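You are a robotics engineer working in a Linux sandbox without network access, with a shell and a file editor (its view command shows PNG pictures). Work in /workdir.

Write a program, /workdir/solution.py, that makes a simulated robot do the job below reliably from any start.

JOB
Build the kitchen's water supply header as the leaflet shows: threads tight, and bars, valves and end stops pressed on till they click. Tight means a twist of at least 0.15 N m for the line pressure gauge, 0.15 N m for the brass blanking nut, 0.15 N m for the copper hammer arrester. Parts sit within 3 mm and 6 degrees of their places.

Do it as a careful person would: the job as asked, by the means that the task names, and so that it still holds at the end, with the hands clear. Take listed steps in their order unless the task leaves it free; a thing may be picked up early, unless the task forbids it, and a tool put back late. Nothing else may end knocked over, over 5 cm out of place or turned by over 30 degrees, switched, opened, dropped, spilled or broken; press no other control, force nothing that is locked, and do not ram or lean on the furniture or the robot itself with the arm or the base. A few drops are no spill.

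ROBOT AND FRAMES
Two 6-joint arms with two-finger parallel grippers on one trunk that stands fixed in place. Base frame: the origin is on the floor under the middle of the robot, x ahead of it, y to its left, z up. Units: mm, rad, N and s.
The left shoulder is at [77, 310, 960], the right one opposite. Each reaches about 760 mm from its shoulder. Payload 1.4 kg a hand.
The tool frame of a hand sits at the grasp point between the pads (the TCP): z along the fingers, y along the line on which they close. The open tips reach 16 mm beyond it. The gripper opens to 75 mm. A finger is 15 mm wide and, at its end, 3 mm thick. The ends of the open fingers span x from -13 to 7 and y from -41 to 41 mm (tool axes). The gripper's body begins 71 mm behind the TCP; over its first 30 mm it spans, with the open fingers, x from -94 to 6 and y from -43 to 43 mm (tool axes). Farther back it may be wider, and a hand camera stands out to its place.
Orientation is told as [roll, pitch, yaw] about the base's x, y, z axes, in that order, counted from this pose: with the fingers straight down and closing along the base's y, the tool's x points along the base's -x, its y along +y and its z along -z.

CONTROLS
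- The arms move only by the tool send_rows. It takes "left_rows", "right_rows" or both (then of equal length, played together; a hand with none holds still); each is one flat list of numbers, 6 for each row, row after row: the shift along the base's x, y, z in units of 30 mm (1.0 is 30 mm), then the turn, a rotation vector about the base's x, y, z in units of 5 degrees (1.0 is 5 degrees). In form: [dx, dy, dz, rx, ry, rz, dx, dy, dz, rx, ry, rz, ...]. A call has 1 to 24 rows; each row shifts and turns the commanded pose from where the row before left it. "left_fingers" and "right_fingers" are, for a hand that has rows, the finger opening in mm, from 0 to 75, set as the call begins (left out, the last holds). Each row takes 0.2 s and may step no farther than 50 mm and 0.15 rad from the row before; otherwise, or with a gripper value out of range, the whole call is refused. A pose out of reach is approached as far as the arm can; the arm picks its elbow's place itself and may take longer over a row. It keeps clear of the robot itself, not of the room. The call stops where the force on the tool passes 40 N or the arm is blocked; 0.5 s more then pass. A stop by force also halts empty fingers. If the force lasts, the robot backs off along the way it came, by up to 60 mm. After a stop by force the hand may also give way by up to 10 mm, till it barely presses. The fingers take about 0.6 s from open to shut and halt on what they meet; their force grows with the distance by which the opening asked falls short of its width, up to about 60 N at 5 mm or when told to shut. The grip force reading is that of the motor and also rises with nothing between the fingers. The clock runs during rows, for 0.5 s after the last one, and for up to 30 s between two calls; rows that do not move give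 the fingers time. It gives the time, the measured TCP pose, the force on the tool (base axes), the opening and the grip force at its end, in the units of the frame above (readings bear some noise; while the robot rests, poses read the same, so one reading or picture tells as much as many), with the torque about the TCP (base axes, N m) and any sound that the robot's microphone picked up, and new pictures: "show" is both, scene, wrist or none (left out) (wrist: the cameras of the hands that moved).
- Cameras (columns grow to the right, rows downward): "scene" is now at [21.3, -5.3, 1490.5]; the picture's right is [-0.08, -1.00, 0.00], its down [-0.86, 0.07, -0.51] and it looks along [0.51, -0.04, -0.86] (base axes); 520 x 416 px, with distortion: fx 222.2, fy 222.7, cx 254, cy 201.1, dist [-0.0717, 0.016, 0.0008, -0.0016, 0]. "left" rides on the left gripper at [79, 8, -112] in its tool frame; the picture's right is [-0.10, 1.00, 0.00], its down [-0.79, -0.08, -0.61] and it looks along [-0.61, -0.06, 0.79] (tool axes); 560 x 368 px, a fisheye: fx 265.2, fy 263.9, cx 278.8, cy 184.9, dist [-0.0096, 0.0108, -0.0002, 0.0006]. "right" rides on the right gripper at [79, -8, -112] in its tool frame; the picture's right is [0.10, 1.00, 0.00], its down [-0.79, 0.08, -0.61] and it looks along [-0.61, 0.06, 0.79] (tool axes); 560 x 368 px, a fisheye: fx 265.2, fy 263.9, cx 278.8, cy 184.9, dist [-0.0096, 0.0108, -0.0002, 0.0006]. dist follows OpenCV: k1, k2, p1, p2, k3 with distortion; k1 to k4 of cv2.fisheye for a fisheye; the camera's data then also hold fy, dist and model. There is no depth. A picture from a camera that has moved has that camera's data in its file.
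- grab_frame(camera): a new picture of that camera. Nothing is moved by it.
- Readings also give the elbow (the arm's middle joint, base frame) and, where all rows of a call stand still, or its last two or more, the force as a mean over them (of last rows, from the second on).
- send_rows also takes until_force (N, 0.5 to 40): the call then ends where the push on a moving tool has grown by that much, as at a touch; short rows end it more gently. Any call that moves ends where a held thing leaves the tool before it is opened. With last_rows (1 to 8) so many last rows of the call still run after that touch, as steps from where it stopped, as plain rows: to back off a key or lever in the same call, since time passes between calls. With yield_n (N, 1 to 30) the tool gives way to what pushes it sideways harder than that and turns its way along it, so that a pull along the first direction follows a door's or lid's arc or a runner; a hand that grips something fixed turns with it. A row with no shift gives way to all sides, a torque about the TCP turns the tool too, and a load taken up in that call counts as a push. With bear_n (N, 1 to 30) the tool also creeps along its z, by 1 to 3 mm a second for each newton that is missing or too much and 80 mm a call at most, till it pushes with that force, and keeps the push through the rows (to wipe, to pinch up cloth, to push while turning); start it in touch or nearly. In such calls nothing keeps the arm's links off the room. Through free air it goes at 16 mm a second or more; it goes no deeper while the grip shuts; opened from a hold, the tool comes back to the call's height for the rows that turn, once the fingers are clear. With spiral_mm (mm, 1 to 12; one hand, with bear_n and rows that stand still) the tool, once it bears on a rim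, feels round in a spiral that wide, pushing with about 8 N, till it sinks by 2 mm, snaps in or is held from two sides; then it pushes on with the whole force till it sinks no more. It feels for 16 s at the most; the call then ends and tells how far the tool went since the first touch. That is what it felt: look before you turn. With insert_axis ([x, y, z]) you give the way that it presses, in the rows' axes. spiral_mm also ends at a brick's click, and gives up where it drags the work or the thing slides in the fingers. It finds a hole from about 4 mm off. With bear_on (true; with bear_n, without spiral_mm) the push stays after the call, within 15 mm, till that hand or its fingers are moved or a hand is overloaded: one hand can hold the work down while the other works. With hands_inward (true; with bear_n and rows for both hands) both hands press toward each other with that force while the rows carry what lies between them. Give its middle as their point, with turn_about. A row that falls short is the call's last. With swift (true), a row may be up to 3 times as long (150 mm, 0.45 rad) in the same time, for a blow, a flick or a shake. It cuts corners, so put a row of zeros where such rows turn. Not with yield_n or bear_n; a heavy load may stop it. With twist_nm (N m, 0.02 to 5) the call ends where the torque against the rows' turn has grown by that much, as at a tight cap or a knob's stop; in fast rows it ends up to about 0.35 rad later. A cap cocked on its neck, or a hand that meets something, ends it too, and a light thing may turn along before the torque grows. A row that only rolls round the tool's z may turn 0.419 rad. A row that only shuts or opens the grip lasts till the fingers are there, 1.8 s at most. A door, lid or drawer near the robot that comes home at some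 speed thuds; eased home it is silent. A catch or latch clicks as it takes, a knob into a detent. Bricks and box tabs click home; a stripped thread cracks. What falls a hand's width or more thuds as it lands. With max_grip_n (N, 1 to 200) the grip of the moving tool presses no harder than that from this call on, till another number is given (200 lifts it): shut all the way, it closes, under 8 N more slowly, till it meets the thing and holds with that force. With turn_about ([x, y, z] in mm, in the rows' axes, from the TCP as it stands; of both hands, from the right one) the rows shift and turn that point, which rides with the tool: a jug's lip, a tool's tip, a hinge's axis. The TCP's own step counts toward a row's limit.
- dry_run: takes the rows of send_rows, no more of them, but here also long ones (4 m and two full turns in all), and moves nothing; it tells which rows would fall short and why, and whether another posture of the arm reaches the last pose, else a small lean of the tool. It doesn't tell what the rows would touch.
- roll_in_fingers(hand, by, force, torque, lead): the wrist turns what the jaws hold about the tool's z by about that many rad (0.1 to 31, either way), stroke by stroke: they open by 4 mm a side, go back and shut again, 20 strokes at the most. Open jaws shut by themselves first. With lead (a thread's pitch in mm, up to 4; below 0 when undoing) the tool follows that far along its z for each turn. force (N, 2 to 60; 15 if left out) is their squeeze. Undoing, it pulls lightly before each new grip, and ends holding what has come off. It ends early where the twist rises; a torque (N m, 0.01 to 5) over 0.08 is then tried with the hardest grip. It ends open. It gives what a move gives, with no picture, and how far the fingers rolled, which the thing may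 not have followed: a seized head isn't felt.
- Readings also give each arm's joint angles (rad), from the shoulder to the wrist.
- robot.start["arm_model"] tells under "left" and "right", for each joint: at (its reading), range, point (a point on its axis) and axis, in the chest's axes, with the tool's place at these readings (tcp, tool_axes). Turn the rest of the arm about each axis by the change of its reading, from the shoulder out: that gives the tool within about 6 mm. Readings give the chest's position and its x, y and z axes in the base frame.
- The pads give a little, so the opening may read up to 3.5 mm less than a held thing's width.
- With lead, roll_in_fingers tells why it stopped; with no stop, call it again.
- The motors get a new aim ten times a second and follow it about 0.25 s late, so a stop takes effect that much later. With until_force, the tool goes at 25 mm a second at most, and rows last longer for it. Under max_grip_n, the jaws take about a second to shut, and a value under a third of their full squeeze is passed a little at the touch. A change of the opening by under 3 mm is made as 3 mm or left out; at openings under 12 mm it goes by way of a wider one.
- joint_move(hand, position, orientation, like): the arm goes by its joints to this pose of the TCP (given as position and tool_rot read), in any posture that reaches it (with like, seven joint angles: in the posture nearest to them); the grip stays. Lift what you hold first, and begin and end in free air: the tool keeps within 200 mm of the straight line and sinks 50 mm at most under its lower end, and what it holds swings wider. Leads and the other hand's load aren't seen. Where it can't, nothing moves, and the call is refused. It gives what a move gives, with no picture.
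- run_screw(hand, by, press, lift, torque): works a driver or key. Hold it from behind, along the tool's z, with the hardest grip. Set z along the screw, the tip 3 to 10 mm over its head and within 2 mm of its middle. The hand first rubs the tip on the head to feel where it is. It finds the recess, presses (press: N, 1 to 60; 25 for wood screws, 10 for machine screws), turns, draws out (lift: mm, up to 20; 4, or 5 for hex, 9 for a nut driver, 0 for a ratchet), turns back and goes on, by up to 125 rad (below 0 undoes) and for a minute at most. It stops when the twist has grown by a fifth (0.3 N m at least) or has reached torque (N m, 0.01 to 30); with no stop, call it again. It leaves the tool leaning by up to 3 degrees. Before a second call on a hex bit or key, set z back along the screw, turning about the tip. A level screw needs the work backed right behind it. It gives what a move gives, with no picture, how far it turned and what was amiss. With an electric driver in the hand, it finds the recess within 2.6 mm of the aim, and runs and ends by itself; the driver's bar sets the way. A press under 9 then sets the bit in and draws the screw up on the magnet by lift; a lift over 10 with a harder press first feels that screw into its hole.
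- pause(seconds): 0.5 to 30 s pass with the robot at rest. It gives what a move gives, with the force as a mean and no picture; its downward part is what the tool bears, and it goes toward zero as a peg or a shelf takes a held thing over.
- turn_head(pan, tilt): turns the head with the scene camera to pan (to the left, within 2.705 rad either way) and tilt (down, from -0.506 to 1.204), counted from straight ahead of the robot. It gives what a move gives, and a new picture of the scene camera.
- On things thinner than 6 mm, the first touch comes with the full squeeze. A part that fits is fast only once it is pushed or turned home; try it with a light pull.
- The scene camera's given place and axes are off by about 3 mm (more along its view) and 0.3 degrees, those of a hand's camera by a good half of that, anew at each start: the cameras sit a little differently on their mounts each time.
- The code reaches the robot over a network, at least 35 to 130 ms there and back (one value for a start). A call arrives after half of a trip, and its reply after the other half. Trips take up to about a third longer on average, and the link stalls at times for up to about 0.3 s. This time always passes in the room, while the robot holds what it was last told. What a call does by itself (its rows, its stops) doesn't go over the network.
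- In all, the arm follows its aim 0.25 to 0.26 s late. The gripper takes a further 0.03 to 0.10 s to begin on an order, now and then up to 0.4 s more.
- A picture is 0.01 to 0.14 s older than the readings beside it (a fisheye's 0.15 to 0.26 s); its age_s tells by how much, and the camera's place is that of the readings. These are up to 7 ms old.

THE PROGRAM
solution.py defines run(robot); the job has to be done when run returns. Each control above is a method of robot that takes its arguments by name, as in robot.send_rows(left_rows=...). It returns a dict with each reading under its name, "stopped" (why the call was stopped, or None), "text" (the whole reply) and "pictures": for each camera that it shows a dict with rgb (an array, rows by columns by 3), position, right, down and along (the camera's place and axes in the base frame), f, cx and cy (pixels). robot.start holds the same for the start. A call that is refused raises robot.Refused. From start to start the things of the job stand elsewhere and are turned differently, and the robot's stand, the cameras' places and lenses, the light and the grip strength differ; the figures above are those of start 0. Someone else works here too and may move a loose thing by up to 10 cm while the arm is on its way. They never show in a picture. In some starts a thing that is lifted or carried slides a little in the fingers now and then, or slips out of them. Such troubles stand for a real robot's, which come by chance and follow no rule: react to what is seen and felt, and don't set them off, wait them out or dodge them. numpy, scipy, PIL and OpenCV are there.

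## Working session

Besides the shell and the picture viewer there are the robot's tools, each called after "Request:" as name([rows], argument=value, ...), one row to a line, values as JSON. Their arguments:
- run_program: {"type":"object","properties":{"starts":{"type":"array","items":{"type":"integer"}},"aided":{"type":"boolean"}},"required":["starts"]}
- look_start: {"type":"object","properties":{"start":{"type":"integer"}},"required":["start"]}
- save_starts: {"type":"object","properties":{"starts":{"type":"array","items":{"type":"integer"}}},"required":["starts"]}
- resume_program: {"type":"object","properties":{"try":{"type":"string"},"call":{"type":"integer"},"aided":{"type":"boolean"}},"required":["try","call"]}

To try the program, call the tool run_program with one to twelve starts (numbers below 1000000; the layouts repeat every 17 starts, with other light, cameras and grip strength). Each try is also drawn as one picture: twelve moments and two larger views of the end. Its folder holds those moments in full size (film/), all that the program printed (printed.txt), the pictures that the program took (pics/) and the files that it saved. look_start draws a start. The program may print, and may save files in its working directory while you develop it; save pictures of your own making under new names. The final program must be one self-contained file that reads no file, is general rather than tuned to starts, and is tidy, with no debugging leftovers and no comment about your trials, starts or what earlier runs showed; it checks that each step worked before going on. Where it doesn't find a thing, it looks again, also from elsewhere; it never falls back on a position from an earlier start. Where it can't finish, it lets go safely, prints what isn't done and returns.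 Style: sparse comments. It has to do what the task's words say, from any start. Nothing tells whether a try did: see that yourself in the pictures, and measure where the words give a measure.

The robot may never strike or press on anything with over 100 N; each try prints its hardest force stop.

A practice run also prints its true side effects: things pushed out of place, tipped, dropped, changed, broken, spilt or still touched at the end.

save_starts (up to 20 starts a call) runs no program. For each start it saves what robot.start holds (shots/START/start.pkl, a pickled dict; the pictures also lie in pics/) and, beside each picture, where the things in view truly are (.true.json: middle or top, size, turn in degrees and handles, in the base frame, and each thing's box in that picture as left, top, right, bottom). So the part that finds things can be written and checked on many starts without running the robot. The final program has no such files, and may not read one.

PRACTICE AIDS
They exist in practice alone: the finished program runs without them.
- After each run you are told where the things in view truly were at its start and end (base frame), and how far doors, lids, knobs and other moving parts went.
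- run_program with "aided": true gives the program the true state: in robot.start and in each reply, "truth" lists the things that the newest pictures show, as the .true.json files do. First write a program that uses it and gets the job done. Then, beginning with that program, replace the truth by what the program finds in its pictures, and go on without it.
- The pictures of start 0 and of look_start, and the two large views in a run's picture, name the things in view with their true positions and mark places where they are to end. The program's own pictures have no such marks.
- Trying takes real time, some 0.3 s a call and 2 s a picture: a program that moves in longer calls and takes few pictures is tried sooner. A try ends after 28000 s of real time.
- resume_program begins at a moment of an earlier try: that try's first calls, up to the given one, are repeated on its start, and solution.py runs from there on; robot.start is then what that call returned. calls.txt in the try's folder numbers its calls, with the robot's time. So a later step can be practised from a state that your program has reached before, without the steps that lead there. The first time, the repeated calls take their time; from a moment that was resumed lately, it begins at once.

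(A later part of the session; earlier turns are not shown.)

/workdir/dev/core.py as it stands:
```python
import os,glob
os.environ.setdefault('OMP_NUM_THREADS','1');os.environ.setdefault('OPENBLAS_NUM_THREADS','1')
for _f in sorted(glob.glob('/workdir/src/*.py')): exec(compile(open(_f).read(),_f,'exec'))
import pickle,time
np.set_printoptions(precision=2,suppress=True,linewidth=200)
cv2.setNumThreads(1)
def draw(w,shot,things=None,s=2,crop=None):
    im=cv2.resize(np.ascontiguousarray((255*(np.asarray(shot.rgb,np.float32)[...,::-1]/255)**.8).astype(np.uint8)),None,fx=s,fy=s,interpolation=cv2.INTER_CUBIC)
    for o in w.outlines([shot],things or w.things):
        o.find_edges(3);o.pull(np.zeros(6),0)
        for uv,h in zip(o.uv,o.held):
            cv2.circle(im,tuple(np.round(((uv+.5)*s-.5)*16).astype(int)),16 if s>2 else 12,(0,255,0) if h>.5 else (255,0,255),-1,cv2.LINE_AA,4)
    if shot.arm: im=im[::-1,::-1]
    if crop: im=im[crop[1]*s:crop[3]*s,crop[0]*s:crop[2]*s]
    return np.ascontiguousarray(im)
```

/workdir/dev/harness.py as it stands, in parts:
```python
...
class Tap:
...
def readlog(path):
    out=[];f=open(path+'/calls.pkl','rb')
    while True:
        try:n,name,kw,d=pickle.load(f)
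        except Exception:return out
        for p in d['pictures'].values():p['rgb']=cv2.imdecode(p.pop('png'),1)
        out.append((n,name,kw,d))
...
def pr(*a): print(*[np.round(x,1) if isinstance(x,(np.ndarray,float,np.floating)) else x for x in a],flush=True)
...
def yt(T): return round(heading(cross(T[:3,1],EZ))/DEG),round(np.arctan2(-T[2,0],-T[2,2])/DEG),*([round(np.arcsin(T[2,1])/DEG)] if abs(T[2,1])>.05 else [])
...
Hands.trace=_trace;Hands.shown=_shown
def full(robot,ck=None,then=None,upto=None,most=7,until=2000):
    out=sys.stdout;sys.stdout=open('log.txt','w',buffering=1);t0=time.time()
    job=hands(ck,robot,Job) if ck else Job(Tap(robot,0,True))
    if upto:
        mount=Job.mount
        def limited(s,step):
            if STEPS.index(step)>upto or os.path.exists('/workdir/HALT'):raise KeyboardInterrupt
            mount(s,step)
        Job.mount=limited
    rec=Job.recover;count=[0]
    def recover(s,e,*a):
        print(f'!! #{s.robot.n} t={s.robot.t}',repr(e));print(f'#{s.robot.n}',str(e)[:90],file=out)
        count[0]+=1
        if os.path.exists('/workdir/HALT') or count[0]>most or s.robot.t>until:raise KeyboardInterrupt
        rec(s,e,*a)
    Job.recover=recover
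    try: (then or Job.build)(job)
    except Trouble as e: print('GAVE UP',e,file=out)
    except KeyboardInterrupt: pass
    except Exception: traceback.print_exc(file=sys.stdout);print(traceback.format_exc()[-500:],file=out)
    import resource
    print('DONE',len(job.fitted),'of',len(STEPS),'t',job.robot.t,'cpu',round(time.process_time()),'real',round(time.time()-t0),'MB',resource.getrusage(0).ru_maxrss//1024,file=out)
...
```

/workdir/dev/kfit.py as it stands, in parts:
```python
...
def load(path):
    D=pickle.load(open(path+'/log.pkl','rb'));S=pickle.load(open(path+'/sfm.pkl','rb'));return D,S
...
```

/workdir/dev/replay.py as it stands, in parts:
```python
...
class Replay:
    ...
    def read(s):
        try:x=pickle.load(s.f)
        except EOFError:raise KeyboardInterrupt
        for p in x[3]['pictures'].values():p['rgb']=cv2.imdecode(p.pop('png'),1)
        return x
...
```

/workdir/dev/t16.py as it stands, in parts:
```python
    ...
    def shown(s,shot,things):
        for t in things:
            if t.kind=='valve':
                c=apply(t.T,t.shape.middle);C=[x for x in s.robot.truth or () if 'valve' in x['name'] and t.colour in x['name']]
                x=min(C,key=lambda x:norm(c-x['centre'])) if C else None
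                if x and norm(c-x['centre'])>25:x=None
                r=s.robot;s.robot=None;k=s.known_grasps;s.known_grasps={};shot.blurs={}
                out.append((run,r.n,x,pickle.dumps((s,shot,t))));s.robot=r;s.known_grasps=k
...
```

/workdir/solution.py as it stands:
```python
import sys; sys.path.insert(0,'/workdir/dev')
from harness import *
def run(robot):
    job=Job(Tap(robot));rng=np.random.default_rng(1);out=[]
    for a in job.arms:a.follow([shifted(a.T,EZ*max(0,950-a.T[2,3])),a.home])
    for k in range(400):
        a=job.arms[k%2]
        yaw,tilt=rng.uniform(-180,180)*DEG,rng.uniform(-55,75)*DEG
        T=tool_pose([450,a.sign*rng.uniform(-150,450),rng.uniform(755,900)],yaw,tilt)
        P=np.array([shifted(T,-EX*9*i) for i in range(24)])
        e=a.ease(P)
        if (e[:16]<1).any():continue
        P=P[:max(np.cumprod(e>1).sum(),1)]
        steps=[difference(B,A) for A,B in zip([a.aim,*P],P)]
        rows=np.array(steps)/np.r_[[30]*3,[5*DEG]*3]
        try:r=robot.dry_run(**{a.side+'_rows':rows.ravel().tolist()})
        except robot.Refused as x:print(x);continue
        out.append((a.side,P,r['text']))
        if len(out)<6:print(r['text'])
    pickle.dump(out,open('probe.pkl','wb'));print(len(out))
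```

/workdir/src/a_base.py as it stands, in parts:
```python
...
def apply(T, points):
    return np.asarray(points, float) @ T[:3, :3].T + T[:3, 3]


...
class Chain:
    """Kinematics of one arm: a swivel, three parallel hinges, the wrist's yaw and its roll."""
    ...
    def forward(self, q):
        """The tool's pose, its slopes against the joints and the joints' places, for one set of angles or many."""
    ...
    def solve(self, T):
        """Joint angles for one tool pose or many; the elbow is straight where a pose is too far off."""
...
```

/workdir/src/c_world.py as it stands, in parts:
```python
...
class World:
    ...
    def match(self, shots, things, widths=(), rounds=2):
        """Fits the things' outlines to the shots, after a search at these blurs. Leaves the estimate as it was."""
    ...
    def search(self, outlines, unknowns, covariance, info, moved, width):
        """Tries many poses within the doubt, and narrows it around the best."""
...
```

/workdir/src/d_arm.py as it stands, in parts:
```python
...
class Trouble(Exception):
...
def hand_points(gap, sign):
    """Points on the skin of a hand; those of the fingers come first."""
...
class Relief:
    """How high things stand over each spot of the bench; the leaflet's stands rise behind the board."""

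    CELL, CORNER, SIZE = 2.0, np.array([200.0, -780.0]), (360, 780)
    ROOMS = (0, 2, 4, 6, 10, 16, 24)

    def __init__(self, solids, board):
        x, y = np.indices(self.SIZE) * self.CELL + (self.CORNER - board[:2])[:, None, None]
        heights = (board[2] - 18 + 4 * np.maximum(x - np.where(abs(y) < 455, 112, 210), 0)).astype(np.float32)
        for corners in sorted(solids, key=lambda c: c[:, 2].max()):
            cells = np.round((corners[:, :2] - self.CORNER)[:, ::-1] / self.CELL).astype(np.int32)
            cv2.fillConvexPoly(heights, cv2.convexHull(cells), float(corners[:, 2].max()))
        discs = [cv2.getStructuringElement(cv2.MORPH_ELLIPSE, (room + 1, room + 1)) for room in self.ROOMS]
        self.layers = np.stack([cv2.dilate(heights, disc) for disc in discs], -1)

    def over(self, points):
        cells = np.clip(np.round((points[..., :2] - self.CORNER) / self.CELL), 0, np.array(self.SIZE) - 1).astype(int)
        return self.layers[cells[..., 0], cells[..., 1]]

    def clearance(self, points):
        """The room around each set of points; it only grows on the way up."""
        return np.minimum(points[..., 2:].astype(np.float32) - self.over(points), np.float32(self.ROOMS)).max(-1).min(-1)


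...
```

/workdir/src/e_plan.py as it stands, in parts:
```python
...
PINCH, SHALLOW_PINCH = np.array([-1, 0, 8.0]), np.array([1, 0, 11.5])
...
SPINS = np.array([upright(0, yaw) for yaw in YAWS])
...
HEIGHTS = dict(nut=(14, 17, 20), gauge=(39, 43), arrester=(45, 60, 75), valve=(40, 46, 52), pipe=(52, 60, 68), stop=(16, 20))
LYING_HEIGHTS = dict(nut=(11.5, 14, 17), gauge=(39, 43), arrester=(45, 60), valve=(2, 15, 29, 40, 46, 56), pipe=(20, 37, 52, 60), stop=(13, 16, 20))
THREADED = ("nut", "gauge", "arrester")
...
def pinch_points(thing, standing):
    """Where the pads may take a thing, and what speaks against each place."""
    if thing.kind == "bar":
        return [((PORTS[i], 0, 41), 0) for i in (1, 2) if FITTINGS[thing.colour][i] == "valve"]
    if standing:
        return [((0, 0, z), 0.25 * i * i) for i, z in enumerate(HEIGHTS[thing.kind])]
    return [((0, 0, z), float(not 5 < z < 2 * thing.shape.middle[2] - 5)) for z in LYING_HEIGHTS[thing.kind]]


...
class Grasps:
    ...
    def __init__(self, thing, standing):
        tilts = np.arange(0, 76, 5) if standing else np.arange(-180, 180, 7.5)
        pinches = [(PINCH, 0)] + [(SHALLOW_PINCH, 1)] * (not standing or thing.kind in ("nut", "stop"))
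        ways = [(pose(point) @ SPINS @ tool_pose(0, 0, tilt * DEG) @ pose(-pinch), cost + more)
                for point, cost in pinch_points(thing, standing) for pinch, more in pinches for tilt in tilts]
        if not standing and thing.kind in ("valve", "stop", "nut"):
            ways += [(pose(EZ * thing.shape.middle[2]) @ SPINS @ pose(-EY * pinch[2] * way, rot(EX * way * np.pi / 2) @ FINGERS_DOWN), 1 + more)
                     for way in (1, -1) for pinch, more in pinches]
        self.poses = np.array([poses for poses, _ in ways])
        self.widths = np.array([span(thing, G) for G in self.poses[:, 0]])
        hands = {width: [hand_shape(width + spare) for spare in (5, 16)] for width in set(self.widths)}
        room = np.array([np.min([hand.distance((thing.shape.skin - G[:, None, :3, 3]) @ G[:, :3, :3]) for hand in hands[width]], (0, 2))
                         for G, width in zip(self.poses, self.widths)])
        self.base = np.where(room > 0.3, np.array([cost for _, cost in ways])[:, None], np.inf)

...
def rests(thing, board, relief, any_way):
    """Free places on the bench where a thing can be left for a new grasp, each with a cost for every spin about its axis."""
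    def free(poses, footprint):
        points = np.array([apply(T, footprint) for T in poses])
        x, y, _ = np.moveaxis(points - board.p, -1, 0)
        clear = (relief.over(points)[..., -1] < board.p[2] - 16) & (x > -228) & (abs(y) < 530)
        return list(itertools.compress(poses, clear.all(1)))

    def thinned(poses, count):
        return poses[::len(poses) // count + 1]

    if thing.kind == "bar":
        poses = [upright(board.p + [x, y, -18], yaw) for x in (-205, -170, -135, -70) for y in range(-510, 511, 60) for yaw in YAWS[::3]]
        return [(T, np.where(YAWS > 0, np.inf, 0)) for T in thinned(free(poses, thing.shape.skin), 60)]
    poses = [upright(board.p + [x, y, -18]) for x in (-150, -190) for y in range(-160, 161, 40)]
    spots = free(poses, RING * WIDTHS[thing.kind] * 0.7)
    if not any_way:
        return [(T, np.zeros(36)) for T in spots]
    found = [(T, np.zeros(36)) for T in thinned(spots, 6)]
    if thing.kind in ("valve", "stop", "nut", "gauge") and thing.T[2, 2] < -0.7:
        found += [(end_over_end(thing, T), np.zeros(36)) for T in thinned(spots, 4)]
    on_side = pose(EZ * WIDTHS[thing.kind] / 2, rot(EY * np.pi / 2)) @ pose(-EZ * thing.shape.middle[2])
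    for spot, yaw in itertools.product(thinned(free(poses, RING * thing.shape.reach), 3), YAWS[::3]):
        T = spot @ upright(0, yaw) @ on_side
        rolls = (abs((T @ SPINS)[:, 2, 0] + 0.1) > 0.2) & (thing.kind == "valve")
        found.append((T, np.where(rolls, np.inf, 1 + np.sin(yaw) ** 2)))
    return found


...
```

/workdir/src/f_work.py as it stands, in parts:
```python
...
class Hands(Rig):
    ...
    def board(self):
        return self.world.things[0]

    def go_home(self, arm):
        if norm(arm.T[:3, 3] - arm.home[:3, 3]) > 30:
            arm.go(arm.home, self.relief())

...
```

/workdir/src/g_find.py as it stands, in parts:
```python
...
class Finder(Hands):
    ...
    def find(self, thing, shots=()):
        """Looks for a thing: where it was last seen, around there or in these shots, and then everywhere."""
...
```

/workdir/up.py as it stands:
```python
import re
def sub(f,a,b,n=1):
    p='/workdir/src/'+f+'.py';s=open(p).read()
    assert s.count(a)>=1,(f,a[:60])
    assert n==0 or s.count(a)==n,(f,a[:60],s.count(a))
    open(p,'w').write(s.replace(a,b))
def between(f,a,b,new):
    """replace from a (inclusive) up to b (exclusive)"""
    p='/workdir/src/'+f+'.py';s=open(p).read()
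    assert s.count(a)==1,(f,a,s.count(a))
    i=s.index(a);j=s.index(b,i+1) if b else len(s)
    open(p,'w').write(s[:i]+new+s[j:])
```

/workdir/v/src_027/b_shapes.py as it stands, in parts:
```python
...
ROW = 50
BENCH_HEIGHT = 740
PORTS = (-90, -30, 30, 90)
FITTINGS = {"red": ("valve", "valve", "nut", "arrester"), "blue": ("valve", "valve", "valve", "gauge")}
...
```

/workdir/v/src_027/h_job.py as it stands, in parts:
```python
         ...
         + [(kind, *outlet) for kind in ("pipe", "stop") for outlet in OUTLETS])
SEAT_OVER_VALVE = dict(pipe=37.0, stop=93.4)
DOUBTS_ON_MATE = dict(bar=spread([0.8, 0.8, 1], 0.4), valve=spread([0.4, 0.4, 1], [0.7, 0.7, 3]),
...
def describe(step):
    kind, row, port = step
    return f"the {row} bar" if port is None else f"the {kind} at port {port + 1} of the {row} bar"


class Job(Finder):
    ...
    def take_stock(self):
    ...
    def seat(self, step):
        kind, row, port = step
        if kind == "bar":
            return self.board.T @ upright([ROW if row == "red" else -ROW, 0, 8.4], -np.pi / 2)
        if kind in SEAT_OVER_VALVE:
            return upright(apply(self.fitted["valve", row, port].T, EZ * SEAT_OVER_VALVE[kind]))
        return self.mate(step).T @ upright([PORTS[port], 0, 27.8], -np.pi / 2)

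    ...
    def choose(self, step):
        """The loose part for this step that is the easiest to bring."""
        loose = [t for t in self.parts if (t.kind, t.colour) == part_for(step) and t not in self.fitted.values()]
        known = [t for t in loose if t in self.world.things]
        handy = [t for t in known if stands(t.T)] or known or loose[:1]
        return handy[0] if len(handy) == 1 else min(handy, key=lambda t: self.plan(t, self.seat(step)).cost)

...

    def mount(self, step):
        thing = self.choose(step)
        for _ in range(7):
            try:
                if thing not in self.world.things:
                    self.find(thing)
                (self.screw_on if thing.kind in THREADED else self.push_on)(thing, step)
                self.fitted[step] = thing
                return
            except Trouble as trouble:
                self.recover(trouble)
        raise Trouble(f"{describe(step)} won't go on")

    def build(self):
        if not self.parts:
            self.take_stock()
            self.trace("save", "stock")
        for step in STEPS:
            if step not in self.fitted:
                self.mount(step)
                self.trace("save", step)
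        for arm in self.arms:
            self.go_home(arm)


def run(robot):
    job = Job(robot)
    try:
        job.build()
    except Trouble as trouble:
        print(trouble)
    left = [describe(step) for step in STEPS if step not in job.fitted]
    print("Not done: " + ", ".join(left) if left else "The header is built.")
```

Request:
run_program(starts=[3])

```text
start 3: the program ran to its end; ended at 17 s after 173 calls; force stops 0; side effects: none; picture: runs/029_start3/film.png
truly, at the start (base frame, mm): red test pipe middle [373.0, -213.0, 787.0], turned -92.0 degrees; red test pipe middle [541.0, -220.0, 787.0], turned -92.0 degrees; blue test pipe middle [429.0, -215.0, 787.0], turned -92.0 degrees; blue test pipe middle [597.0, -222.0, 787.0], turned -92.0 degrees; blue test pipe middle [485.0, -217.0, 787.0], turned -92.0 degrees; red header bar middle [470.0, 356.0, 773.0], turned 4.0 degrees; red push-fit valve middle [370.0, -285.0, 779.0], turned -2.0 degrees; brass end stop middle [370.0, 206.0, 763.0], turned -86.0 degrees; red push-fit valve middle [538.0, -292.0, 779.0], turned -2.0 degrees; brass end stop middle [537.0, 219.0, 763.0], turned -86.0 degrees; blue header bar middle [479.0, -355.0, 773.0], turned -2.0 degrees; blue push-fit valve middle [426.0, -287.0, 779.0], turned -2.0 degrees; brass end stop middle [426.0, 211.0, 763.0], turned -86.0 degrees; blue push-fit valve middle [594.0, -294.0, 779.0], turned -2.0 degrees; brass end stop middle [593.0, 223.0, 763.0], turned -86.0 degrees; blue push-fit valve middle [482.0, -289.0, 779.0], turned -2.0 degrees
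truly, at the end (base frame, mm): red test pipe middle [373.0, -213.0, 787.0], turned -92.0 degrees; red test pipe middle [541.0, -220.0, 787.0], turned -92.0 degrees; blue test pipe middle [429.0, -215.0, 787.0], turned -92.0 degrees; blue test pipe middle [597.0, -222.0, 787.0], turned -92.0 degrees; blue test pipe middle [485.0, -217.0, 787.0], turned -92.0 degrees; red header bar middle [470.0, 356.0, 773.0], turned 4.0 degrees; red push-fit valve middle [370.0, -285.0, 779.0], turned -2.0 degrees; brass end stop middle [370.0, 206.0, 763.0], turned -86.0 degrees; red push-fit valve middle [538.0, -292.0, 779.0], turned -2.0 degrees; brass end stop middle [537.0, 219.0, 763.0], turned -86.0 degrees; blue header bar middle [479.0, -355.0, 773.0], turned -2.0 degrees; blue push-fit valve middle [426.0, -287.0, 779.0], turned -2.0 degrees; brass end stop middle [426.0, 211.0, 763.0], turned -86.0 degrees; blue push-fit valve middle [594.0, -294.0, 779.0], turned -2.0 degrees; brass end stop middle [593.0, 223.0, 763.0], turned -86.0 degrees; blue push-fit valve middle [482.0, -289.0, 779.0], turned -2.0 degrees
left hand would fall short: row 16, 17, 18, 19, 20, 21, 22, 23, 24 (row 16: the arm would meet the robot's body; short by 5.0 mm and 0.0 rad; no clear posture reaches the last pose from here; it does with the tool turned by [-0.087, 0.175, -0.175] rad about the base axes)
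every row is in reach
left hand would fall short: row 21, 22, 23, 24 (row 21: the arm would meet the robot's body; short by 3.0 mm and 0.0 rad; no clear posture reaches the last pose from here; it does with the tool turned by [-0.017, 0.262, 0.0] rad about the base axes)
every row is in reach
every row is in reach
171
```

```bash
cd /workdir/dev; cat > t21.py <<'E'
from harness import *
import re
out=pickle.load(open('/workdir/runs/029_start3/probe.pkl','rb'))
L=readlog('/workdir/runs/029_start3');start=L[0][3]
ch={s:Chain(start,s) for s in('left','right')}
rows=[]
for side,P,text in out:
    m=re.search(r'\(row (\d+): ([^;]*)',text)
    sign=1 if side=='left' else -1
    if m and 'body' not in m.group(2):print(text[:200]);continue
    k=int(m.group(1))-1 if m else len(P)-1
    T=P[k];q=ch[side].solve(T);J=ch[side].forward(q)[2]
    pts=apply(T,hand_points(75,sign));i=pts[:,0].argmin()
    rows.append((bool(m),k,side,yt(T)[:2],T[:3,3],pts[i],hand_points(75,sign)[i],J[3],J[4]))
for r in sorted(rows,key=lambda r:(not r[0],r[5][0]))[:110]:pr(*[np.round(x) if isinstance(x,np.ndarray) else x for x in r])
E
python3 t21.py | cut -c1-170
```

```text
True 19 left (-167, -50) [ 279. -123.  881.] [  84. -136.  930.] [ -85.  -30. -180.] [ 128. -164. 1027.] [ 132. -196.  950.]
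True 21 right (8, 47) [ 261. -263.  889.] [ 102. -293.  907.] [  97.   -8. -131.] [ 116. -287. 1085.] [ 196. -270. 1063.]
True 18 left (-155, -45) [288.  13. 839.] [106. -38. 907.] [ -85.  -30. -180.] [157. -60. 999.] [163. -86. 920.]
True 18 right (145, -42) [288. -76. 821.] [119.   4. 897.] [ -85.   30. -180.] [175.  22. 987.] [182.  42. 905.]
True 20 left (47, 73) [270. 289. 875.] [133. 184. 934.] [  -5.   30. -180.] [ 183.  170. 1039.] [198. 154. 959.]
True 19 left (134, -37) [279. 325. 853.] [134. 430. 944.] [ -85.   30. -180.] [ 184.  422. 1032.] [212. 450. 958.]
True 17 right (-13, 60) [297. -40. 758.] [138. -11. 740.] [  97.   -8. -131.] [171. -30. 951.] [193.  23. 890.]
True 21 left (120, -48) [261. 347. 873.] [140. 497. 929.] [ -85.   30. -180.] [ 203.  506. 1017.] [205. 509. 934.]
True 15 left (6, 75) [315.   3. 835.] [141.  15. 888.] [  -5.   30. -180.] [152.  31. 979.] [177. -42. 946.]
True 19 right (127, -45) [ 279. -161.  759.] [141. -30. 825.] [ -85.   30. -180.] [202. -16. 912.] [204. -10. 828.]
True 16 right (1, 67) [306.  27. 775.] [142.  53. 851.] [  -5.   30. -180.] [156. -20. 939.] [181.  53. 906.]
True 21 right (119, -47) [ 261. -345.  779.] [ 142. -195.  840.] [ -85.   30. -180.] [ 193. -209.  934.] [ 219. -191.  857.]
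True 21 right (-120, -45) [ 261. -373.  881.] [ 142. -521.  947.] [ -85.  -30. -180.] [ 205. -529. 1034.] [ 207. -533.  950.]
True 20 right (-51, 68) [ 270. -337.  897.] [ 144. -228.  970.] [  -5.  -30. -180.] [ 160. -244. 1069.] [ 216. -212. 1015.]
True 19 left (-41, 60) [279.  50. 822.] [144. 127. 918.] [  -5.  -30. -180.] [149. 180. 983.] [199. 113. 978.]
True 20 right (121, -48) [270. -81. 836.] [145.  65. 894.] [ -85.   30. -180.] [205.  88. 977.] [202.  79. 893.]
True 15 left (4, 69) [315. -64. 893.] [148. -46. 963.] [  -5.   30. -180.] [ 166.  -39. 1058.] [ 187. -106. 1014.]
True 23 left (-53, 42) [243. 319. 758.] [148. 443. 789.] [  94.   -2. -128.] [190. 379. 984.] [229. 403. 913.]
True 23 left (65, 65) [243. 325. 758.] [148. 192. 838.] [  -5.   30. -180.] [211. 188. 936.] [216. 184. 852.]
True 17 left (35, 64) [297. 264. 828.] [149. 197. 910.] [  -5.   30. -180.] [ 164.  211. 1005.] [216. 166. 958.]
True 22 right (115, -24) [ 252. -331.  848.] [ 149. -258.  873.] [-90.  62. -68.] [ 205. -233. 1056.] [ 241. -216.  982.]
True 19 right (39, 54) [279.  19. 842.] [150. -48. 952.] [  -5.   30. -180.] [ 168. -101. 1022.] [ 207.  -28. 1007.]
True 17 right (-25, 34) [297.  56. 811.] [153. 104. 864.] [  94.  -18. -128.] [ 246.   80. 1047.] [263. 116. 974.]
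True 16 right (-24, 50) [306. 100. 808.] [154. 148. 819.] [  94.  -18. -128.] [ 218.  147. 1023.] [229. 177. 945.]
True 20 left (50, 53) [270. 236. 852.] [154. 126. 855.] [  94.   18. -128.] [ 209.  149. 1061.] [230. 127. 983.]
True 23 right (113, 6) [243. -14. 797.] [154.  38. 873.] [-90.  62. -68.] [ 230.    7. 1040.] [251.  46. 969.]
True 20 left (51, 56) [270. 206. 793.] [155. 111. 898.] [  -5.   30. -180.] [213.  99. 992.] [221.  88. 910.]
True 15 right (-13, 54) [ 315. -123.  842.] [155. -93. 840.] [  97.   -8. -131.] [ 188. -126. 1040.] [229. -69. 994.]
True 23 right (104, -30) [ 243. -344.  836.] [ 156. -251.  850.] [-90.  62. -68.] [ 221. -222. 1031.] [ 248. -209.  953.]
True 20 right (-45, 26) [ 270. -149.  760.] [157. -63. 834.] [  94.  -18. -128.] [ 245. -127. 1003.] [275. -99. 930.]
True 15 left (-10, 49) [315. 236. 837.] [157. 271. 849.] [  97.    8. -131.] [ 166.  268. 1028.] [ 245.  245. 1009.]
True 18 left (-36, 52) [288.  93. 809.] [157. 184. 813.] [  94.   -2. -128.] [163. 195. 992.] [220. 136. 977.]
True 15 left (-10, 58) [315. -67. 817.] [157. -30. 803.] [  97.    8. -131.] [181.  -1. 997.] [210. -74. 967.]
True 21 left (-49, 44) [ 261. -134.  820.] [157. -16. 847.] [  94.   -2. -128.] [ 188.  -24. 1025.] [217. -98. 997.]
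True 22 left (-53, 41) [252. -87. 764.] [158.  36. 800.] [  94.   -2. -128.] [188.  16. 976.] [220. -55. 944.]
True 22 left (-54, 43) [ 252. -111.  779.] [158. -31. 914.] [  -5.  -30. -180.] [185.   2. 985.] [215. -71. 957.]
True 15 right (12, 57) [315. 107. 850.] [158.  65. 839.] [  97.   -8. -131.] [ 185.   38. 1034.] [ 212.  111. 1003.]
True 18 right (-44, 59) [ 288. -308.  822.] [ 159. -224.  920.] [  -5.  -30. -180.] [ 173. -240. 1012.] [ 234. -208.  964.]
True 16 left (-14, 34) [306. 368. 812.] [159. 413. 865.] [  97.    8. -131.] [ 217.  368. 1039.] [282. 395. 993.]
True 16 left (31, 54) [306. 286. 808.] [160. 219. 807.] [  94.   18. -128.] [172. 249. 999.] [241. 216. 965.]
True 15 left (-10, 41) [315. 350. 791.] [160. 387. 826.] [  97.    8. -131.] [ 198.  349. 1004.] [270. 375. 969.]
True 23 right (54, 21) [243. 111. 763.] [160.   7. 838.] [  97.    5. -118.] [ 222.   72. 1003.] [247. 130. 947.]
True 15 left (-4, 36) [315. 371. 771.] [160. 389. 819.] [  97.    8. -131.] [214. 360. 992.] [283. 387. 952.]
True 15 right (14, 46) [ 315. -168.  844.] [ 161. -215.  866.] [  97.   -8. -131.] [ 187. -218. 1045.] [ 254. -174. 1019.]
True 22 right (108, -12) [252. -54. 771.] [162.  23. 819.] [-90.  62. -68.] [233.  28. 998.] [246.  53. 919.]
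True 20 left (-132, -3) [270. -28. 793.] [162. -56. 857.] [-90. -62. -68.] [ 236.  -67. 1031.] [ 253. -102.  956.]
False 23 left (-18, 69) [243. 422. 870.] [ 75. 444. 938.] [  -5.  -30. -180.] [ 110.  468. 1044.] [121. 503. 968.]
False 23 left (2, 47) [243.  27. 866.] [ 81.  29. 885.] [  97.    8. -131.] [ 145.   44. 1083.] [ 163.  -12. 1023.]
False 23 right (-139, -39) [ 243. -435.  874.] [  89. -531.  962.] [ -85.  -30. -180.] [ 146. -547. 1048.] [ 152. -562.  965.]
False 23 right (-2, 31) [ 243. -201.  862.] [  93. -205.  924.] [  97.   -8. -131.] [ 170. -219. 1094.] [ 224. -179. 1044.]
False 23 left (-10, 34) [243.  53. 889.] [ 93.  89. 943.] [  97.    8. -131.] [ 173.   89. 1120.] [ 203.   32. 1067.]
False 23 right (19, 34) [ 243. -322.  834.] [ 101. -369.  888.] [  94.    2. -128.] [ 157. -330. 1062.] [ 224. -350. 1015.]
False 23 right (9, 22) [ 243. -350.  893.] [ 107. -379.  965.] [ 102.   -8. -118.] [ 198. -346. 1134.] [ 257. -365. 1077.]
False 23 left (-22, 27) [243.  79. 853.] [110. 129. 924.] [  94.   -2. -128.] [ 192.  116. 1089.] [ 230.   63. 1037.]
False 23 right (10, 18) [243.  21. 801.] [112.  -9. 881.] [ 102.   -8. -118.] [ 225.    6. 1045.] [251.  53. 981.]
False 23 left (-31, 34) [243.  48. 843.] [113. 123. 896.] [  94.   -2. -128.] [ 174.  110. 1069.] [ 211.   48. 1026.]
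False 23 right (28, 30) [243. -96. 863.] [ 113. -163.  927.] [  94.    2. -128.] [ 182. -144. 1095.] [ 225.  -90. 1047.]
False 23 left (-21, 23) [243. 395. 799.] [114. 441. 881.] [  94.   -2. -128.] [ 206.  393. 1041.] [253. 424. 979.]
False 23 right (8, 15) [243.  64. 810.] [116.  37. 898.] [ 102.   -8. -118.] [ 237.   54. 1056.] [260.  99. 988.]
False 23 left (44, 46) [243. 218. 888.] [117. 120. 909.] [  94.   18. -128.] [ 184.  150. 1109.] [ 205.  125. 1032.]
False 23 left (-2, 13) [243. 137. 833.] [118. 150. 926.] [ 102.    8. -118.] [ 239.  146. 1078.] [ 278.  112. 1012.]
False 23 left (-150, -14) [243.   3. 863.] [ 118.  -35. 1016.] [ -85.  -30. -180.] [ 172.  -43. 1087.] [ 183.  -77. 1011.]
False 23 left (46, 49) [243. 383. 886.] [119. 282. 898.] [  94.   18. -128.] [ 125.  308. 1083.] [ 204.  317. 1055.]
False 23 left (34, 20) [243. 444. 883.] [123. 387. 961.] [  97.   21. -118.] [ 211.  420. 1124.] [ 259.  459. 1068.]
False 23 left (-27, 20) [243. 430. 821.] [124. 488. 910.] [  94.   -2. -128.] [ 221.  430. 1066.] [260. 461. 998.]
False 23 right (37, 28) [ 243. -109.  884.] [ 127. -194.  952.] [  94.    2. -128.] [ 188. -159. 1116.] [ 235. -108. 1069.]
False 23 right (47, 52) [ 243. -410.  779.] [ 128. -491.  894.] [  -5.   30. -180.] [ 186. -506.  986.] [ 193. -517.  903.]
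False 23 left (44, 27) [243. 450. 842.] [128. 364. 914.] [  94.   18. -128.] [ 192.  404. 1077.] [ 245.  447. 1028.]
False 23 right (-13, 6) [ 243. -259.  789.] [ 131. -241.  896.] [ 102.   -8. -118.] [ 263. -267. 1033.] [ 309. -259.  962.]
False 23 left (11, 3) [243. 198. 873.] [136. 186. 986.] [ 102.    8. -118.] [ 275.  206. 1115.] [ 314.  189. 1043.]
False 23 left (-47, 37) [243. 361. 777.] [136. 471. 822.] [  94.   -2. -128.] [ 194.  406. 1010.] [229. 434. 939.]
False 23 left (-32, 13) [243.  76. 825.] [139. 136. 919.] [  97.   -5. -118.] [ 239.   84. 1069.] [ 273.   42. 1005.]
False 23 right (13, 2) [ 243. -209.  827.] [ 142. -240.  942.] [ 102.   -8. -118.] [ 279. -201. 1069.] [ 317. -184.  996.]
False 23 right (-42, 11) [ 243. -408.  789.] [ 142. -346.  887.] [  97.  -21. -118.] [ 241. -410. 1033.] [ 286. -437.  967.]
False 23 left (15, 0) [243. 248. 764.] [143. 229. 883.] [ 102.    8. -118.] [ 287.  259. 1004.] [326. 252. 930.]
False 23 left (-124, 2) [243. 102. 875.] [143.  64. 947.] [-90. -62. -68.] [ 222.   72. 1117.] [ 245.   39. 1044.]
False 23 left (-132, 8) [243.  65. 834.] [144.  47. 913.] [-90. -62. -68.] [ 228.   51. 1079.] [ 251.   17. 1006.]
False 23 right (45, 21) [ 243. -444.  844.] [ 145. -534.  919.] [  97.    5. -118.] [ 228. -457. 1089.] [ 258. -485. 1016.]
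False 23 right (-49, 12) [ 243. -315.  869.] [ 148. -239.  964.] [  97.  -21. -118.] [ 237. -320. 1114.] [ 287. -325. 1047.]
False 23 right (49, 27) [ 243. -322.  850.] [ 148. -425.  912.] [  97.    5. -118.] [ 206. -345. 1091.] [ 257. -360. 1027.]
False 23 right (122, 11) [ 243. -157.  864.] [ 151. -126.  948.] [-90.  62. -68.] [ 236. -149. 1110.] [ 267. -122. 1037.]
False 23 right (-108, -21) [ 243. -381.  890.] [ 151. -465.  922.] [-90. -62. -68.] [ 222. -486. 1103.] [ 238. -505. 1022.]
False 23 right (49, 20) [ 243. -324.  894.] [ 153. -421.  971.] [  97.    5. -118.] [ 219. -334. 1138.] [ 270. -345. 1072.]
False 23 left (-107, -16) [243. 127. 871.] [154.  44. 912.] [-90. -62. -68.] [ 225.   32. 1092.] [ 239.   10. 1012.]
False 23 left (22, -5) [243. 325. 843.] [155. 297. 969.] [ 102.    8. -118.] [ 302.  348. 1079.] [ 335.  354. 1002.]
False 20 left (-57, 67) [270. 190. 886.] [155. 310. 960.] [  -5.  -30. -180.] [ 138.  302. 1037.] [ 220.  304. 1021.]
False 21 left (-58, 59) [261. 101. 767.] [155. 213. 865.] [  -5.  -30. -180.] [147. 238. 932.] [215. 190. 924.]
False 23 left (-104, -37) [243. 440. 755.] [156. 346. 755.] [-90. -62. -68.] [194. 308. 934.] [249. 311. 870.]
False 23 right (63, 48) [243. 119. 810.] [157.  17. 934.] [  -5.   30. -180.] [ 179.  -16. 1004.] [210.  60. 984.]
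False 23 right (19, -4) [ 243. -245.  787.] [ 158. -283.  913.] [ 102.   -8. -118.] [ 302. -224. 1024.] [ 334. -214.  947.]
False 23 left (-109, 7) [243.  82. 844.] [159.  25. 923.] [-90. -62. -68.] [ 232.   64. 1088.] [ 259.   28. 1017.]
False 23 right (-45, 0) [ 243. -249.  821.] [ 160. -196.  940.] [  97.  -21. -118.] [ 275. -280. 1061.] [ 314. -277.  987.]
False 23 right (16, -6) [ 243. -300.  774.] [ 160. -332.  903.] [ 102.   -8. -118.] [ 311. -282. 1008.] [ 342. -280.  930.]
False 23 right (15, -7) [ 243. -370.  888.] [ 162. -400. 1017.] [ 102.   -8. -118.] [ 313. -355. 1121.] [ 343. -361. 1043.]
False 22 left (-65, 57) [252.  94. 776.] [162. 216. 878.] [  -5.  -30. -180.] [155. 233. 948.] [222. 185. 935.]
False 23 right (67, 51) [243. -17. 788.] [ 162. -132.  905.] [  -5.   30. -180.] [ 169. -157.  974.] [219. -91. 957.]
False 23 right (-108, 18) [ 243. -333.  850.] [ 164. -375.  942.] [-90. -62. -68.] [ 250. -325. 1095.] [ 285. -329. 1019.]
False 23 right (54, 18) [ 243. -309.  757.] [ 164. -411.  839.] [  97.    5. -118.] [ 225. -316. 1001.] [ 276. -321.  935.]
False 23 right (-99, -43) [ 243. -395.  864.] [ 165. -497.  853.] [-90. -62. -68.] [ 244. -573. 1018.] [ 239. -566.  935.]
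False 23 right (-105, 18) [ 243. -317.  890.] [ 167. -363.  982.] [-90. -62. -68.] [ 251. -308. 1135.] [ 285. -309. 1059.]
False 23 right (76, 75) [243.  14. 843.] [167. -37. 853.] [  7.  62. -68.] [ 160. -184.  949.] [ 214. -122.  966.]
False 23 right (74, 57) [243.  62. 880.] [167.  21. 911.] [  7.  62. -68.] [ 179. -102. 1048.] [ 222.  -31. 1040.]
False 23 left (-74, 55) [243. -75. 861.] [167. -35. 895.] [  7. -62. -68.] [ 182.   84. 1036.] [ 223.   11. 1025.]
False 23 left (97, -41) [243. 418. 853.] [167. 521. 845.] [-90.  62. -68.] [ 247.  593. 1012.] [242. 586. 928.]
False 23 left (-51, 9) [243.  43. 780.] [167. 129. 881.] [  97.   -5. -118.] [ 246.   40. 1024.] [276.  -2. 958.]
False 23 left (-106, 23) [243. 196. 875.] [168. 159. 972.] [-90. -62. -68.] [ 246.  220. 1119.] [ 286.  203. 1047.]
False 16 right (39, 59) [ 306. -160.  844.] [ 168. -231.  940.] [  -5.   30. -180.] [ 154. -260. 1005.] [ 231. -227. 1000.]
False 23 right (-7, -13) [ 243. -322.  763.] [ 169. -321.  901.] [ 102.   -8. -118.] [ 338. -333.  988.] [ 360. -336.  907.]
False 23 right (97, -18) [ 243. -134.  839.] [169. -35. 876.] [-90.  62. -68.] [ 242.  -27. 1055.] [253. -10. 974.]
False 23 left (-104, 22) [243. 176. 850.] [170. 135. 948.] [-90. -62. -68.] [ 242.  202. 1095.] [ 283.  180. 1025.]
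```

```bash
cd /workdir/dev; cat >> t21.py <<'E'
print('----')
D=[]
for side,P,text in out:
    m=re.search(r'\(row (\d+): ([^;]*)',text);sign=1 if side=='left' else -1
    k=int(m.group(1))-1 if m else len(P)-1
    q=ch[side].solve(P[k]);J=ch[side].forward(q)[2]
    pts=np.vstack([apply(P[k],hand_points(35,sign))]+[c+UNDERSIDE for c in (J[4],J[3],.7*J[3]+.3*J[2])])
    D.append((bool(m),pts))
for z0 in (850,870,890,910,930):
    X=np.array([p[p[:,2]<z0,0].min(initial=300) for _,p in D]);hit=np.array([h for h,_ in D])
    print(z0,np.round(np.sort(X[hit])[::-1][:12]),np.round(np.sort(X[~hit])[:12]))
E
python3 t21.py | sed -n '/----/,$p' | cut -c1-200
```

```text
----
850 [300. 300. 211. 188. 185. 183. 179. 179. 176. 175. 171. 171.] [ 96. 134. 136. 164. 167. 168. 170. 173. 174. 181. 182. 183.]
870 [300. 178. 176. 174. 172. 171. 164. 164. 162. 161. 161. 160.] [ 96. 100. 114. 115. 134. 135. 136. 145. 155. 161. 164. 167.]
890 [174. 171. 168. 167. 162. 161. 161. 160. 160. 160. 160. 160.] [ 81.  96. 101. 112. 114. 115. 121. 125. 125. 134. 134. 136.]
910 [174. 171. 168. 167. 161. 161. 160. 160. 160. 160. 159. 158.] [ 81.  96. 101. 106. 111. 111. 112. 113. 114. 116. 117. 118.]
930 [174. 171. 168. 167. 161. 160. 160. 160. 160. 159. 159. 158.] [ 81.  93.  96.  96. 101. 110. 111. 111. 112. 113. 113. 114.]
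```

```bash
cd /workdir; python3 - <<'E'
from up import *
sub('src/d_arm.py','''    """How high things stand over each spot of the bench; the leaflet's stands rise behind the board."""

    CELL, CORNER, SIZE = 2.0, np.array([200.0, -780.0]), (360, 780)''','''    """How high things stand over each spot, from the robot's own body to the leaflet's stands behind the board."""

    CELL, CORNER, SIZE = 2.0, np.array([170.0, -780.0]), (375, 780)''')
sub('src/d_arm.py','''        for corners in sorted(solids''','''        heights[:4] = BODY_HEIGHT
        for corners in sorted(solids''')
sub('src/b_shapes.py','BENCH_HEIGHT = 740\n','BENCH_HEIGHT, BODY_HEIGHT = 740, 885\n')
sub('src/e_plan.py','''    return [((0, 0, z), float(not 5 < z < 2 * thing.shape.middle[2] - 5)) for z''','''    return [((0, 0, z), 5 * (not 5 < z < 2 * thing.shape.middle[2] - 5)) for z''')
sub('src/e_plan.py','''[(SHALLOW_PINCH, 1)] * (not standing or thing.kind in ("nut", "stop"))''','''[(SHALLOW_PINCH, 1 if standing else 3)] * (not standing or thing.kind in ("nut", "stop"))''')
sub('src/e_plan.py','''        rolls = (abs((T @ SPINS)[:, 2, 0] + 0.1) > 0.2) & (thing.kind == "valve")''','''        lever_up = (T @ SPINS)[:, 2, 0]
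        rolls = (abs(lever_up + 0.1) > 0.2) & (lever_up < 0.99) & (thing.kind == "valve")''')
sub('src/e_plan.py','valve=(2, 15, 29, 40, 46, 56)','valve=(2, 12, 18, 29, 40, 46, 56)')
E
cat dev/t5.py
```

```text
from harness import *
def sim(path,flip=False):
    job=hands(path);w=job.world;print('==',path,job.board.p)
    job.fitted=getattr(job,'fitted',{});job.parts=[t for t in w.things if t.kind not in FLATS]
    for step in STEPS:
        if step in job.fitted:continue
        t0=time.time();t=job.choose(step);goal=job.seat(step);txt=''
        for again in range(1+(flip and t.kind=='valve' and step[2]==0)):
            if again:job.swap_ends(t);txt+=' FLIP'
            for k,toll in enumerate((2,3,4,6,8,12,16,24)):
                L=job.plan(t,goal,toll)
                txt+=f' {L.arm.side[0]}{"" if stands(t.T) else "U" if t.T[2,2]<-.9 else "L"} c{L.cost:.1f} h{apply(L.grasp,PINCH)[2]:.0f}{"E"*int(abs(L.grasp[2,1])>.8)} {yt(L.start@L.grasp)}>{yt(L.end@L.grasp)}'
                t.frame.value=L.end
                if L.final or not np.isfinite(L.cost):break
        if t.kind in THREADED:
            a,g,ang=job.best_stroke(t,goal);txt+=f' stroke {a.side[0]} {ang/DEG:.0f} {yt(g)} h{apply(g,PINCH)[2]:.0f}'
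        job.fitted[step]=t
        if '-v' in sys.argv or t.kind in THREADED or L.cost>3 or k or 'L' in txt:print(t.name,txt,round(time.time()-t0,1))
for a in sys.argv[1:]:
    if a[0]!='-':sim(a,'-f' in sys.argv)Traceback (most recent call last):
  File "<stdin>", line 2, in <module>
  File "/workdir/up.py", line 3, in sub
    p='/workdir/src/'+f+'.py';s=open(p).read()
                                ~~~~^^^
FileNotFoundError: [Errno 2] No such file or directory: '/workdir/src/src/d_arm.py.py'
```

```bash
cd /workdir; cat up.py; python3 - <<'E'
from up import *
sub('d_arm','''    """How high things stand over each spot of the bench; the leaflet's stands rise behind the board."""

    CELL, CORNER, SIZE = 2.0, np.array([200.0, -780.0]), (360, 780)''','''    """How high things stand over each spot, from the robot's own body to the leaflet's stands behind the board."""

    CELL, CORNER, SIZE = 2.0, np.array([170.0, -780.0]), (375, 780)''')
sub('d_arm','''        for corners in sorted(solids''','''        heights[:4] = BODY_HEIGHT
        for corners in sorted(solids''')
sub('b_shapes','BENCH_HEIGHT = 740\n','BENCH_HEIGHT, BODY_HEIGHT = 740, 885\n')
sub('e_plan','''    return [((0, 0, z), float(not 5 < z < 2 * thing.shape.middle[2] - 5)) for z''','''    return [((0, 0, z), 5 * (not 5 < z < 2 * thing.shape.middle[2] - 5)) for z''')
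sub('e_plan','''[(SHALLOW_PINCH, 1)] * (not standing or thing.kind in ("nut", "stop"))''','''[(SHALLOW_PINCH, 1 if standing else 3)] * (not standing or thing.kind in ("nut", "stop"))''')
sub('e_plan','''        rolls = (abs((T @ SPINS)[:, 2, 0] + 0.1) > 0.2) & (thing.kind == "valve")''','''        lever_up = (T @ SPINS)[:, 2, 0]
        rolls = (abs(lever_up + 0.1) > 0.2) & (lever_up < 0.99) & (thing.kind == "valve")''')
sub('e_plan','valve=(2, 15, 29, 40, 46, 56)','valve=(2, 12, 18, 29, 40, 46, 56)')
E
cd dev; (timeout 560 python3 t5.py -f 028_start85/ck_stock.pkl 028_start97/ck_stock.pkl 027_start90/ck_stock.pkl > /tmp/a.txt 2>&1 &) ; timeout 560 python3 t5.py -f 028_start99/ck_stock.pkl 027_start91/ck_stock.pkl 028_start94/ck_stock.pkl  > /tmp/b.txt 2>&1; sleep 5; cat /tmp/a.txt /tmp/b.txt | cut -c1-260
```

```text
import re
def sub(f,a,b,n=1):
    p='/workdir/src/'+f+'.py';s=open(p).read()
    assert s.count(a)>=1,(f,a[:60])
    assert n==0 or s.count(a)==n,(f,a[:60],s.count(a))
    open(p,'w').write(s.replace(a,b))
def between(f,a,b,new):
    """replace from a (inclusive) up to b (exclusive)"""
    p='/workdir/src/'+f+'.py';s=open(p).read()
    assert s.count(a)==1,(f,a,s.count(a))
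    i=s.index(a);j=s.index(b,i+1) if b else len(s)
    open(p,'w').write(s[:i]+new+s[j:])
== 028_start85/ck_stock.pkl [537.74  -1.77 757.32]
nut  l c2.2 h17 (-79, 45)>(-20, 45) stroke r 90 (70, 50) h17 0.5
gauge  r c0.2 h39 (55, 25)>(70, 25) stroke r 120 (80, 20) h39 0.4
red valve  rL c10.7 h56 (-45, -9, 25)>(10, 68) l c0.4 h40 (50, 30)>(-30, 30) FLIP lU c0.4 h46 (-20, 38)>(-20, 38) 11.8
blue valve  r c0.8 h40 (70, 60)>(-20, 60) FLIP rU c5.7 h12 (0, 68)>(150, -23) rL c1.2 h46 (-30, -23)>(0, 68) 12.1
arrester  l c1.7 h75 (53, 50)>(-20, 50) stroke r 90 (70, 40) h45 0.3
== 028_start97/ck_stock.pkl [589.25  -1.02 757.44]
nut  l c1.7 h17 (-56, 55)>(0, 55) stroke r 90 (70, 55) h20 0.4
gauge  r c0.4 h39 (37, 35)>(50, 35) stroke r 120 (80, 35) h39 0.2
red valve  rL c12.2 h29E (-3, -19)>(90, 50) lL c1.4 h46 (0, -15)>(0, 75) FLIP lU c0.5 h46 (-20, 45)>(-20, 45) 10.5
blue valve  rL c11.0 h29E (-1, 47)>(150, -40) lL c1.1 h46 (60, -30)>(0, 60) FLIP lU c0.3 h46 (-20, 30)>(-20, 30) 9.6
arrester  l c2.6 h45 (2, 25)>(0, 25) r c0.4 h45 (40, 45)>(40, 45) stroke r 90 (70, 55) h60 1.7
== 027_start90/ck_stock.pkl [537.86  99.52 757.41]
nut  l c1.5 h17 (24, 40)>(-10, 40) stroke l 90 (20, 45) h17 0.4
gauge  l c0.2 h39 (41, 25)>(-30, 25) stroke l 120 (30, 35) h39 0.3
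red valve  r c2.5 h40 (-84, 0)>(120, 0) l c0.3 h40 (-80, 30)>(-20, 30) 1.8
red valve  rL c8.7 h56 (35, 30, -10)>(150, -60) l c0.4 h40 (-110, 30)>(20, 30) FLIP lU c0.3 h46 (-10, 30)>(-10, 30) 10.9
blue valve  r c2.4 h40 (56, 25)>(-10, 25) l c0.2 h40 (20, 10)>(-10, 10) FLIP rU c5.9 h12 (0, 75)>(-30, -15) rL c1.3 h46 (150, -15)>(0, 75) 13.2
arrester  l c0.4 h45 (10, 40)>(0, 40) stroke r 90 (80, 55) h45 0.2
== 028_start99/ck_stock.pkl [584.84  46.49 757.54]
nut  l c5.2 h24 (-62, 50)>(-10, 50) stroke r 60 (60, 50) h17 2.3
gauge  r c0.4 h39 (10, 35)>(50, 35) stroke r 120 (90, 45) h39 0.2
red valve  r c2.8 h40 (53, 25)>(-10, 25) l c0.5 h40 (10, 45)>(-20, 45) 1.5
red valve  rL c6.2 h50 (-53, -25)>(120, 52) l c0.5 h40 (-110, 40)>(10, 40) FLIP lU c0.4 h46 (-20, 45)>(-20, 45) 7.2
blue valve  r c2.7 h40 (62, 45)>(20, 45) l c0.2 h40 (30, 20)>(-20, 20) FLIP rU c5.8 h12 (0, 60)>(150, -30) rL c1.3 h46 (-30, -15)>(0, 75) 12.6
arrester  l c2.0 h75 (-13, 60)>(0, 60) stroke r 90 (70, 55) h60 0.2
stop  lL c4.4 h19 (-7, 22)>(90, -68) 2.8
== 027_start91/ck_stock.pkl [588.17  -2.85 757.29]
blue bar  r c2.7 h41 (-110, 28)>(50, 35) r c0.2 h41 (-60, 25)>(30, 25) 0.4
nut  r c1.6 h17 (5, 50)>(40, 50) stroke r 90 (70, 55) h20 0.5
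gauge  r c0.3 h39 (52, 35)>(50, 35) stroke r 120 (80, 35) h39 0.2
red valve  rL c11.4 h49 (13, -4, 11)>(80, 68) l c0.5 h40 (-60, 40)>(-20, 40) FLIP lU c0.5 h46 (-20, 45)>(-20, 45) 7.6
blue valve  r c1.8 h40 (66, 65)>(-20, 65) FLIP lU c5.7 h12 (0, 53)>(-150, -38) lL c1.3 h46 (30, -23)>(0, 68) 9.4
arrester  l c2.6 h45 (-2, 25)>(0, 25) r c0.4 h45 (40, 45)>(40, 45) stroke r 90 (70, 55) h45 1.8
== 028_start94/ck_stock.pkl [584.45  50.98 757.38]
nut  l c1.7 h17 (-69, 45)>(-10, 45) stroke r 60 (60, 55) h20 0.4
gauge  l c0.3 h39 (90, 35)>(-20, 35) stroke r 120 (90, 45) h39 0.2
red valve  r c2.6 h40 (86, 5)>(-10, 5) l c0.5 h40 (-30, 40)>(-20, 40) 5.0
red valve  r c2.7 h40 (46, 20)>(-30, 20) l c0.4 h40 (-10, 40)>(-20, 40) FLIP lU c5.7 h12 (0, 75)>(30, -15) lL c1.1 h46 (-150, -38)>(0, 53) 14.4
blue valve  r c2.6 h40 (56, 45)>(0, 45) l c0.2 h40 (10, 20)>(-20, 20) FLIP lU c5.7 h12 (0, 75)>(30, -15) lL c1.1 h46 (-150, -38)>(0, 53) 10.7
arrester  l c1.8 h60 (-28, 55)>(0, 55) stroke r 90 (70, 60) h60 0.2
stop  lL c10.0 h15 (-1, 39)>(-30, 38) rL c2.0 h13 (-30, -15)>(30, 75) 3.2
```

```bash
cd /workdir; python3 - <<'E'
from up import *
between('h_job','    def mount(self, step):',None,'''    def mount(self, step):
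        thing = self.choose(step)
        for _ in range(ATTEMPTS):
            try:
                if thing not in self.world.things:
                    self.find(thing)
                (self.screw_on if thing.kind in THREADED else self.push_on)(thing, step)
                self.fitted[step] = thing
                return
            except Trouble as trouble:
                if not thing.frame:
                    raise
                self.recover(trouble)
        raise Trouble(f"{describe(step)} won't go on")

    def stand_back(self):
        for arm in self.arms:
            try:
                self.go_home(arm)
            except Trouble as trouble:
                print(trouble)


def run(robot):
    job = Job(robot)
    try:
        job.take_stock()
        for step in STEPS:
            job.mount(step)
    except Exception as trouble:
        job.recover(trouble)
    if job.world.things:
        job.stand_back()
    left = [describe(step) for step in STEPS if step not in job.fitted]
    print("Not done: " + ", ".join(left) if left else "The header is built.")
''')
sub('h_job','SEAT_OVER_VALVE = dict','ATTEMPTS = 10\nSEAT_OVER_VALVE = dict')
E
python3 - <<'E'
s=open('/workdir/dev/harness.py').read()
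s=s.replace('def full(robot,','''def _build(s):
    if not s.parts:s.take_stock();s.trace('save','stock')
    for step in STEPS:
        if step not in s.fitted:s.mount(step);s.trace('save',step)
    s.stand_back()
Job.build=_build
def full(robot,''')
open('/workdir/dev/harness.py','w').write(s)
E
cat > build.py <<'E'
import glob,re,sys
HEAD='''"""Builds the water supply header: bars, blanking nut, gauge, valves, arrester, test pipes and end stops.

The outlines of the known parts are fitted to the cameras' pictures. One joint estimate holds the poses of all
things and the errors of both arms, and each look refines it. Every part is looked at before it is taken, in the
fingers, and on its seat.
"""
'''
text='\n\n'.join(open(f).read().rstrip('\n')+'\n' for f in sorted(glob.glob('/workdir/src/*.py')))
text=''.join(l for l in text.splitlines(True) if not re.match(r'\s*self\.(trace|shown)\(',l))
assert 'trace' not in text and 'shown(' not in text
out=sys.argv[1] if len(sys.argv)>1 else '/workdir/solution.py'
open(out,'w').write(HEAD+text);compile(HEAD+text,out,'exec');print(len(text.splitlines()),'lines')
E
python3 build.py v/built.py; python3 -m pyflakes v/built.py; sed -n '/def find(self/,$p' src/g_find.py
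```

```text
2102 lines
    def find(self, thing, shots=()):
        """Looks for a thing: where it was last seen, around there or in these shots, and then everywhere."""
        centre, radius, tried = self.board.p, np.inf, []
        if thing.frame:
            last = thing.T
            centre, radius = apply(last, thing.shape.middle), 130
            shots = self.close_shots(centre)
            if shots and self.take_in(thing, [last], shots):
                return self.settle()
        if thing.kind == "valve":
            self.unknown_ends.add(thing)
        for wide in itertools.chain([shots], self.searches()):
            for point, _ in self.spots(thing, wide, centre, radius, 3):
                if all(norm(point - other) > 20 for other in tried):
                    tried.append(point)
                    close = self.close_shots(point)
                    seen = any(self.take_in(thing, poses, close) for _, poses in self.spots(thing, close, point, 30, 2))
                    self.settle(shots)
                    if seen:
                        return
            radius = np.inf
        thing.frame = None
        raise Trouble(f"the {thing.name} can't be found")
python3.13: No module named pyflakes
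```

```bash
cd /workdir; python3 - <<'E'
from up import *
sub('h_job','''        thing = self.choose(step)
        for _ in range(ATTEMPTS):''','''        thing, vain_searches = self.choose(step), 0
        for _ in range(ATTEMPTS):''')
sub('h_job','''                if not thing.frame:
                    raise
                self.recover(trouble)
''','''                self.recover(trouble)
            vain_searches += not thing.frame
            if vain_searches == 2:
                break
''')
E
cat > solution.py <<'E'
import sys; sys.path.insert(0,'/workdir/dev')
from harness import *
def run(robot): full(robot,most=9,until=2600)
E
rm -rf v/src_030; cp -r src v/src_030; cd dev; timeout 300 python3 mock.py 025_start74/ck_stock.pkl 2>&1 | tail -3 | cut -c1-200; df -h /workdir | tail -1
```

```text
  #861 t=1373.9999999999905 press stop 14 [0. 0. 0.] [-0.4 -0.4  2.8 -0.2 -0.2 -0.1]
  #865 t=1378.8999999999903 bearings left 0 0 994
  #865 t=1378.8999999999903 check stop [0. 0. 0.] [ 0.  0. 50.]
/dev/vda        252G  4.9G   77G   7% /
```

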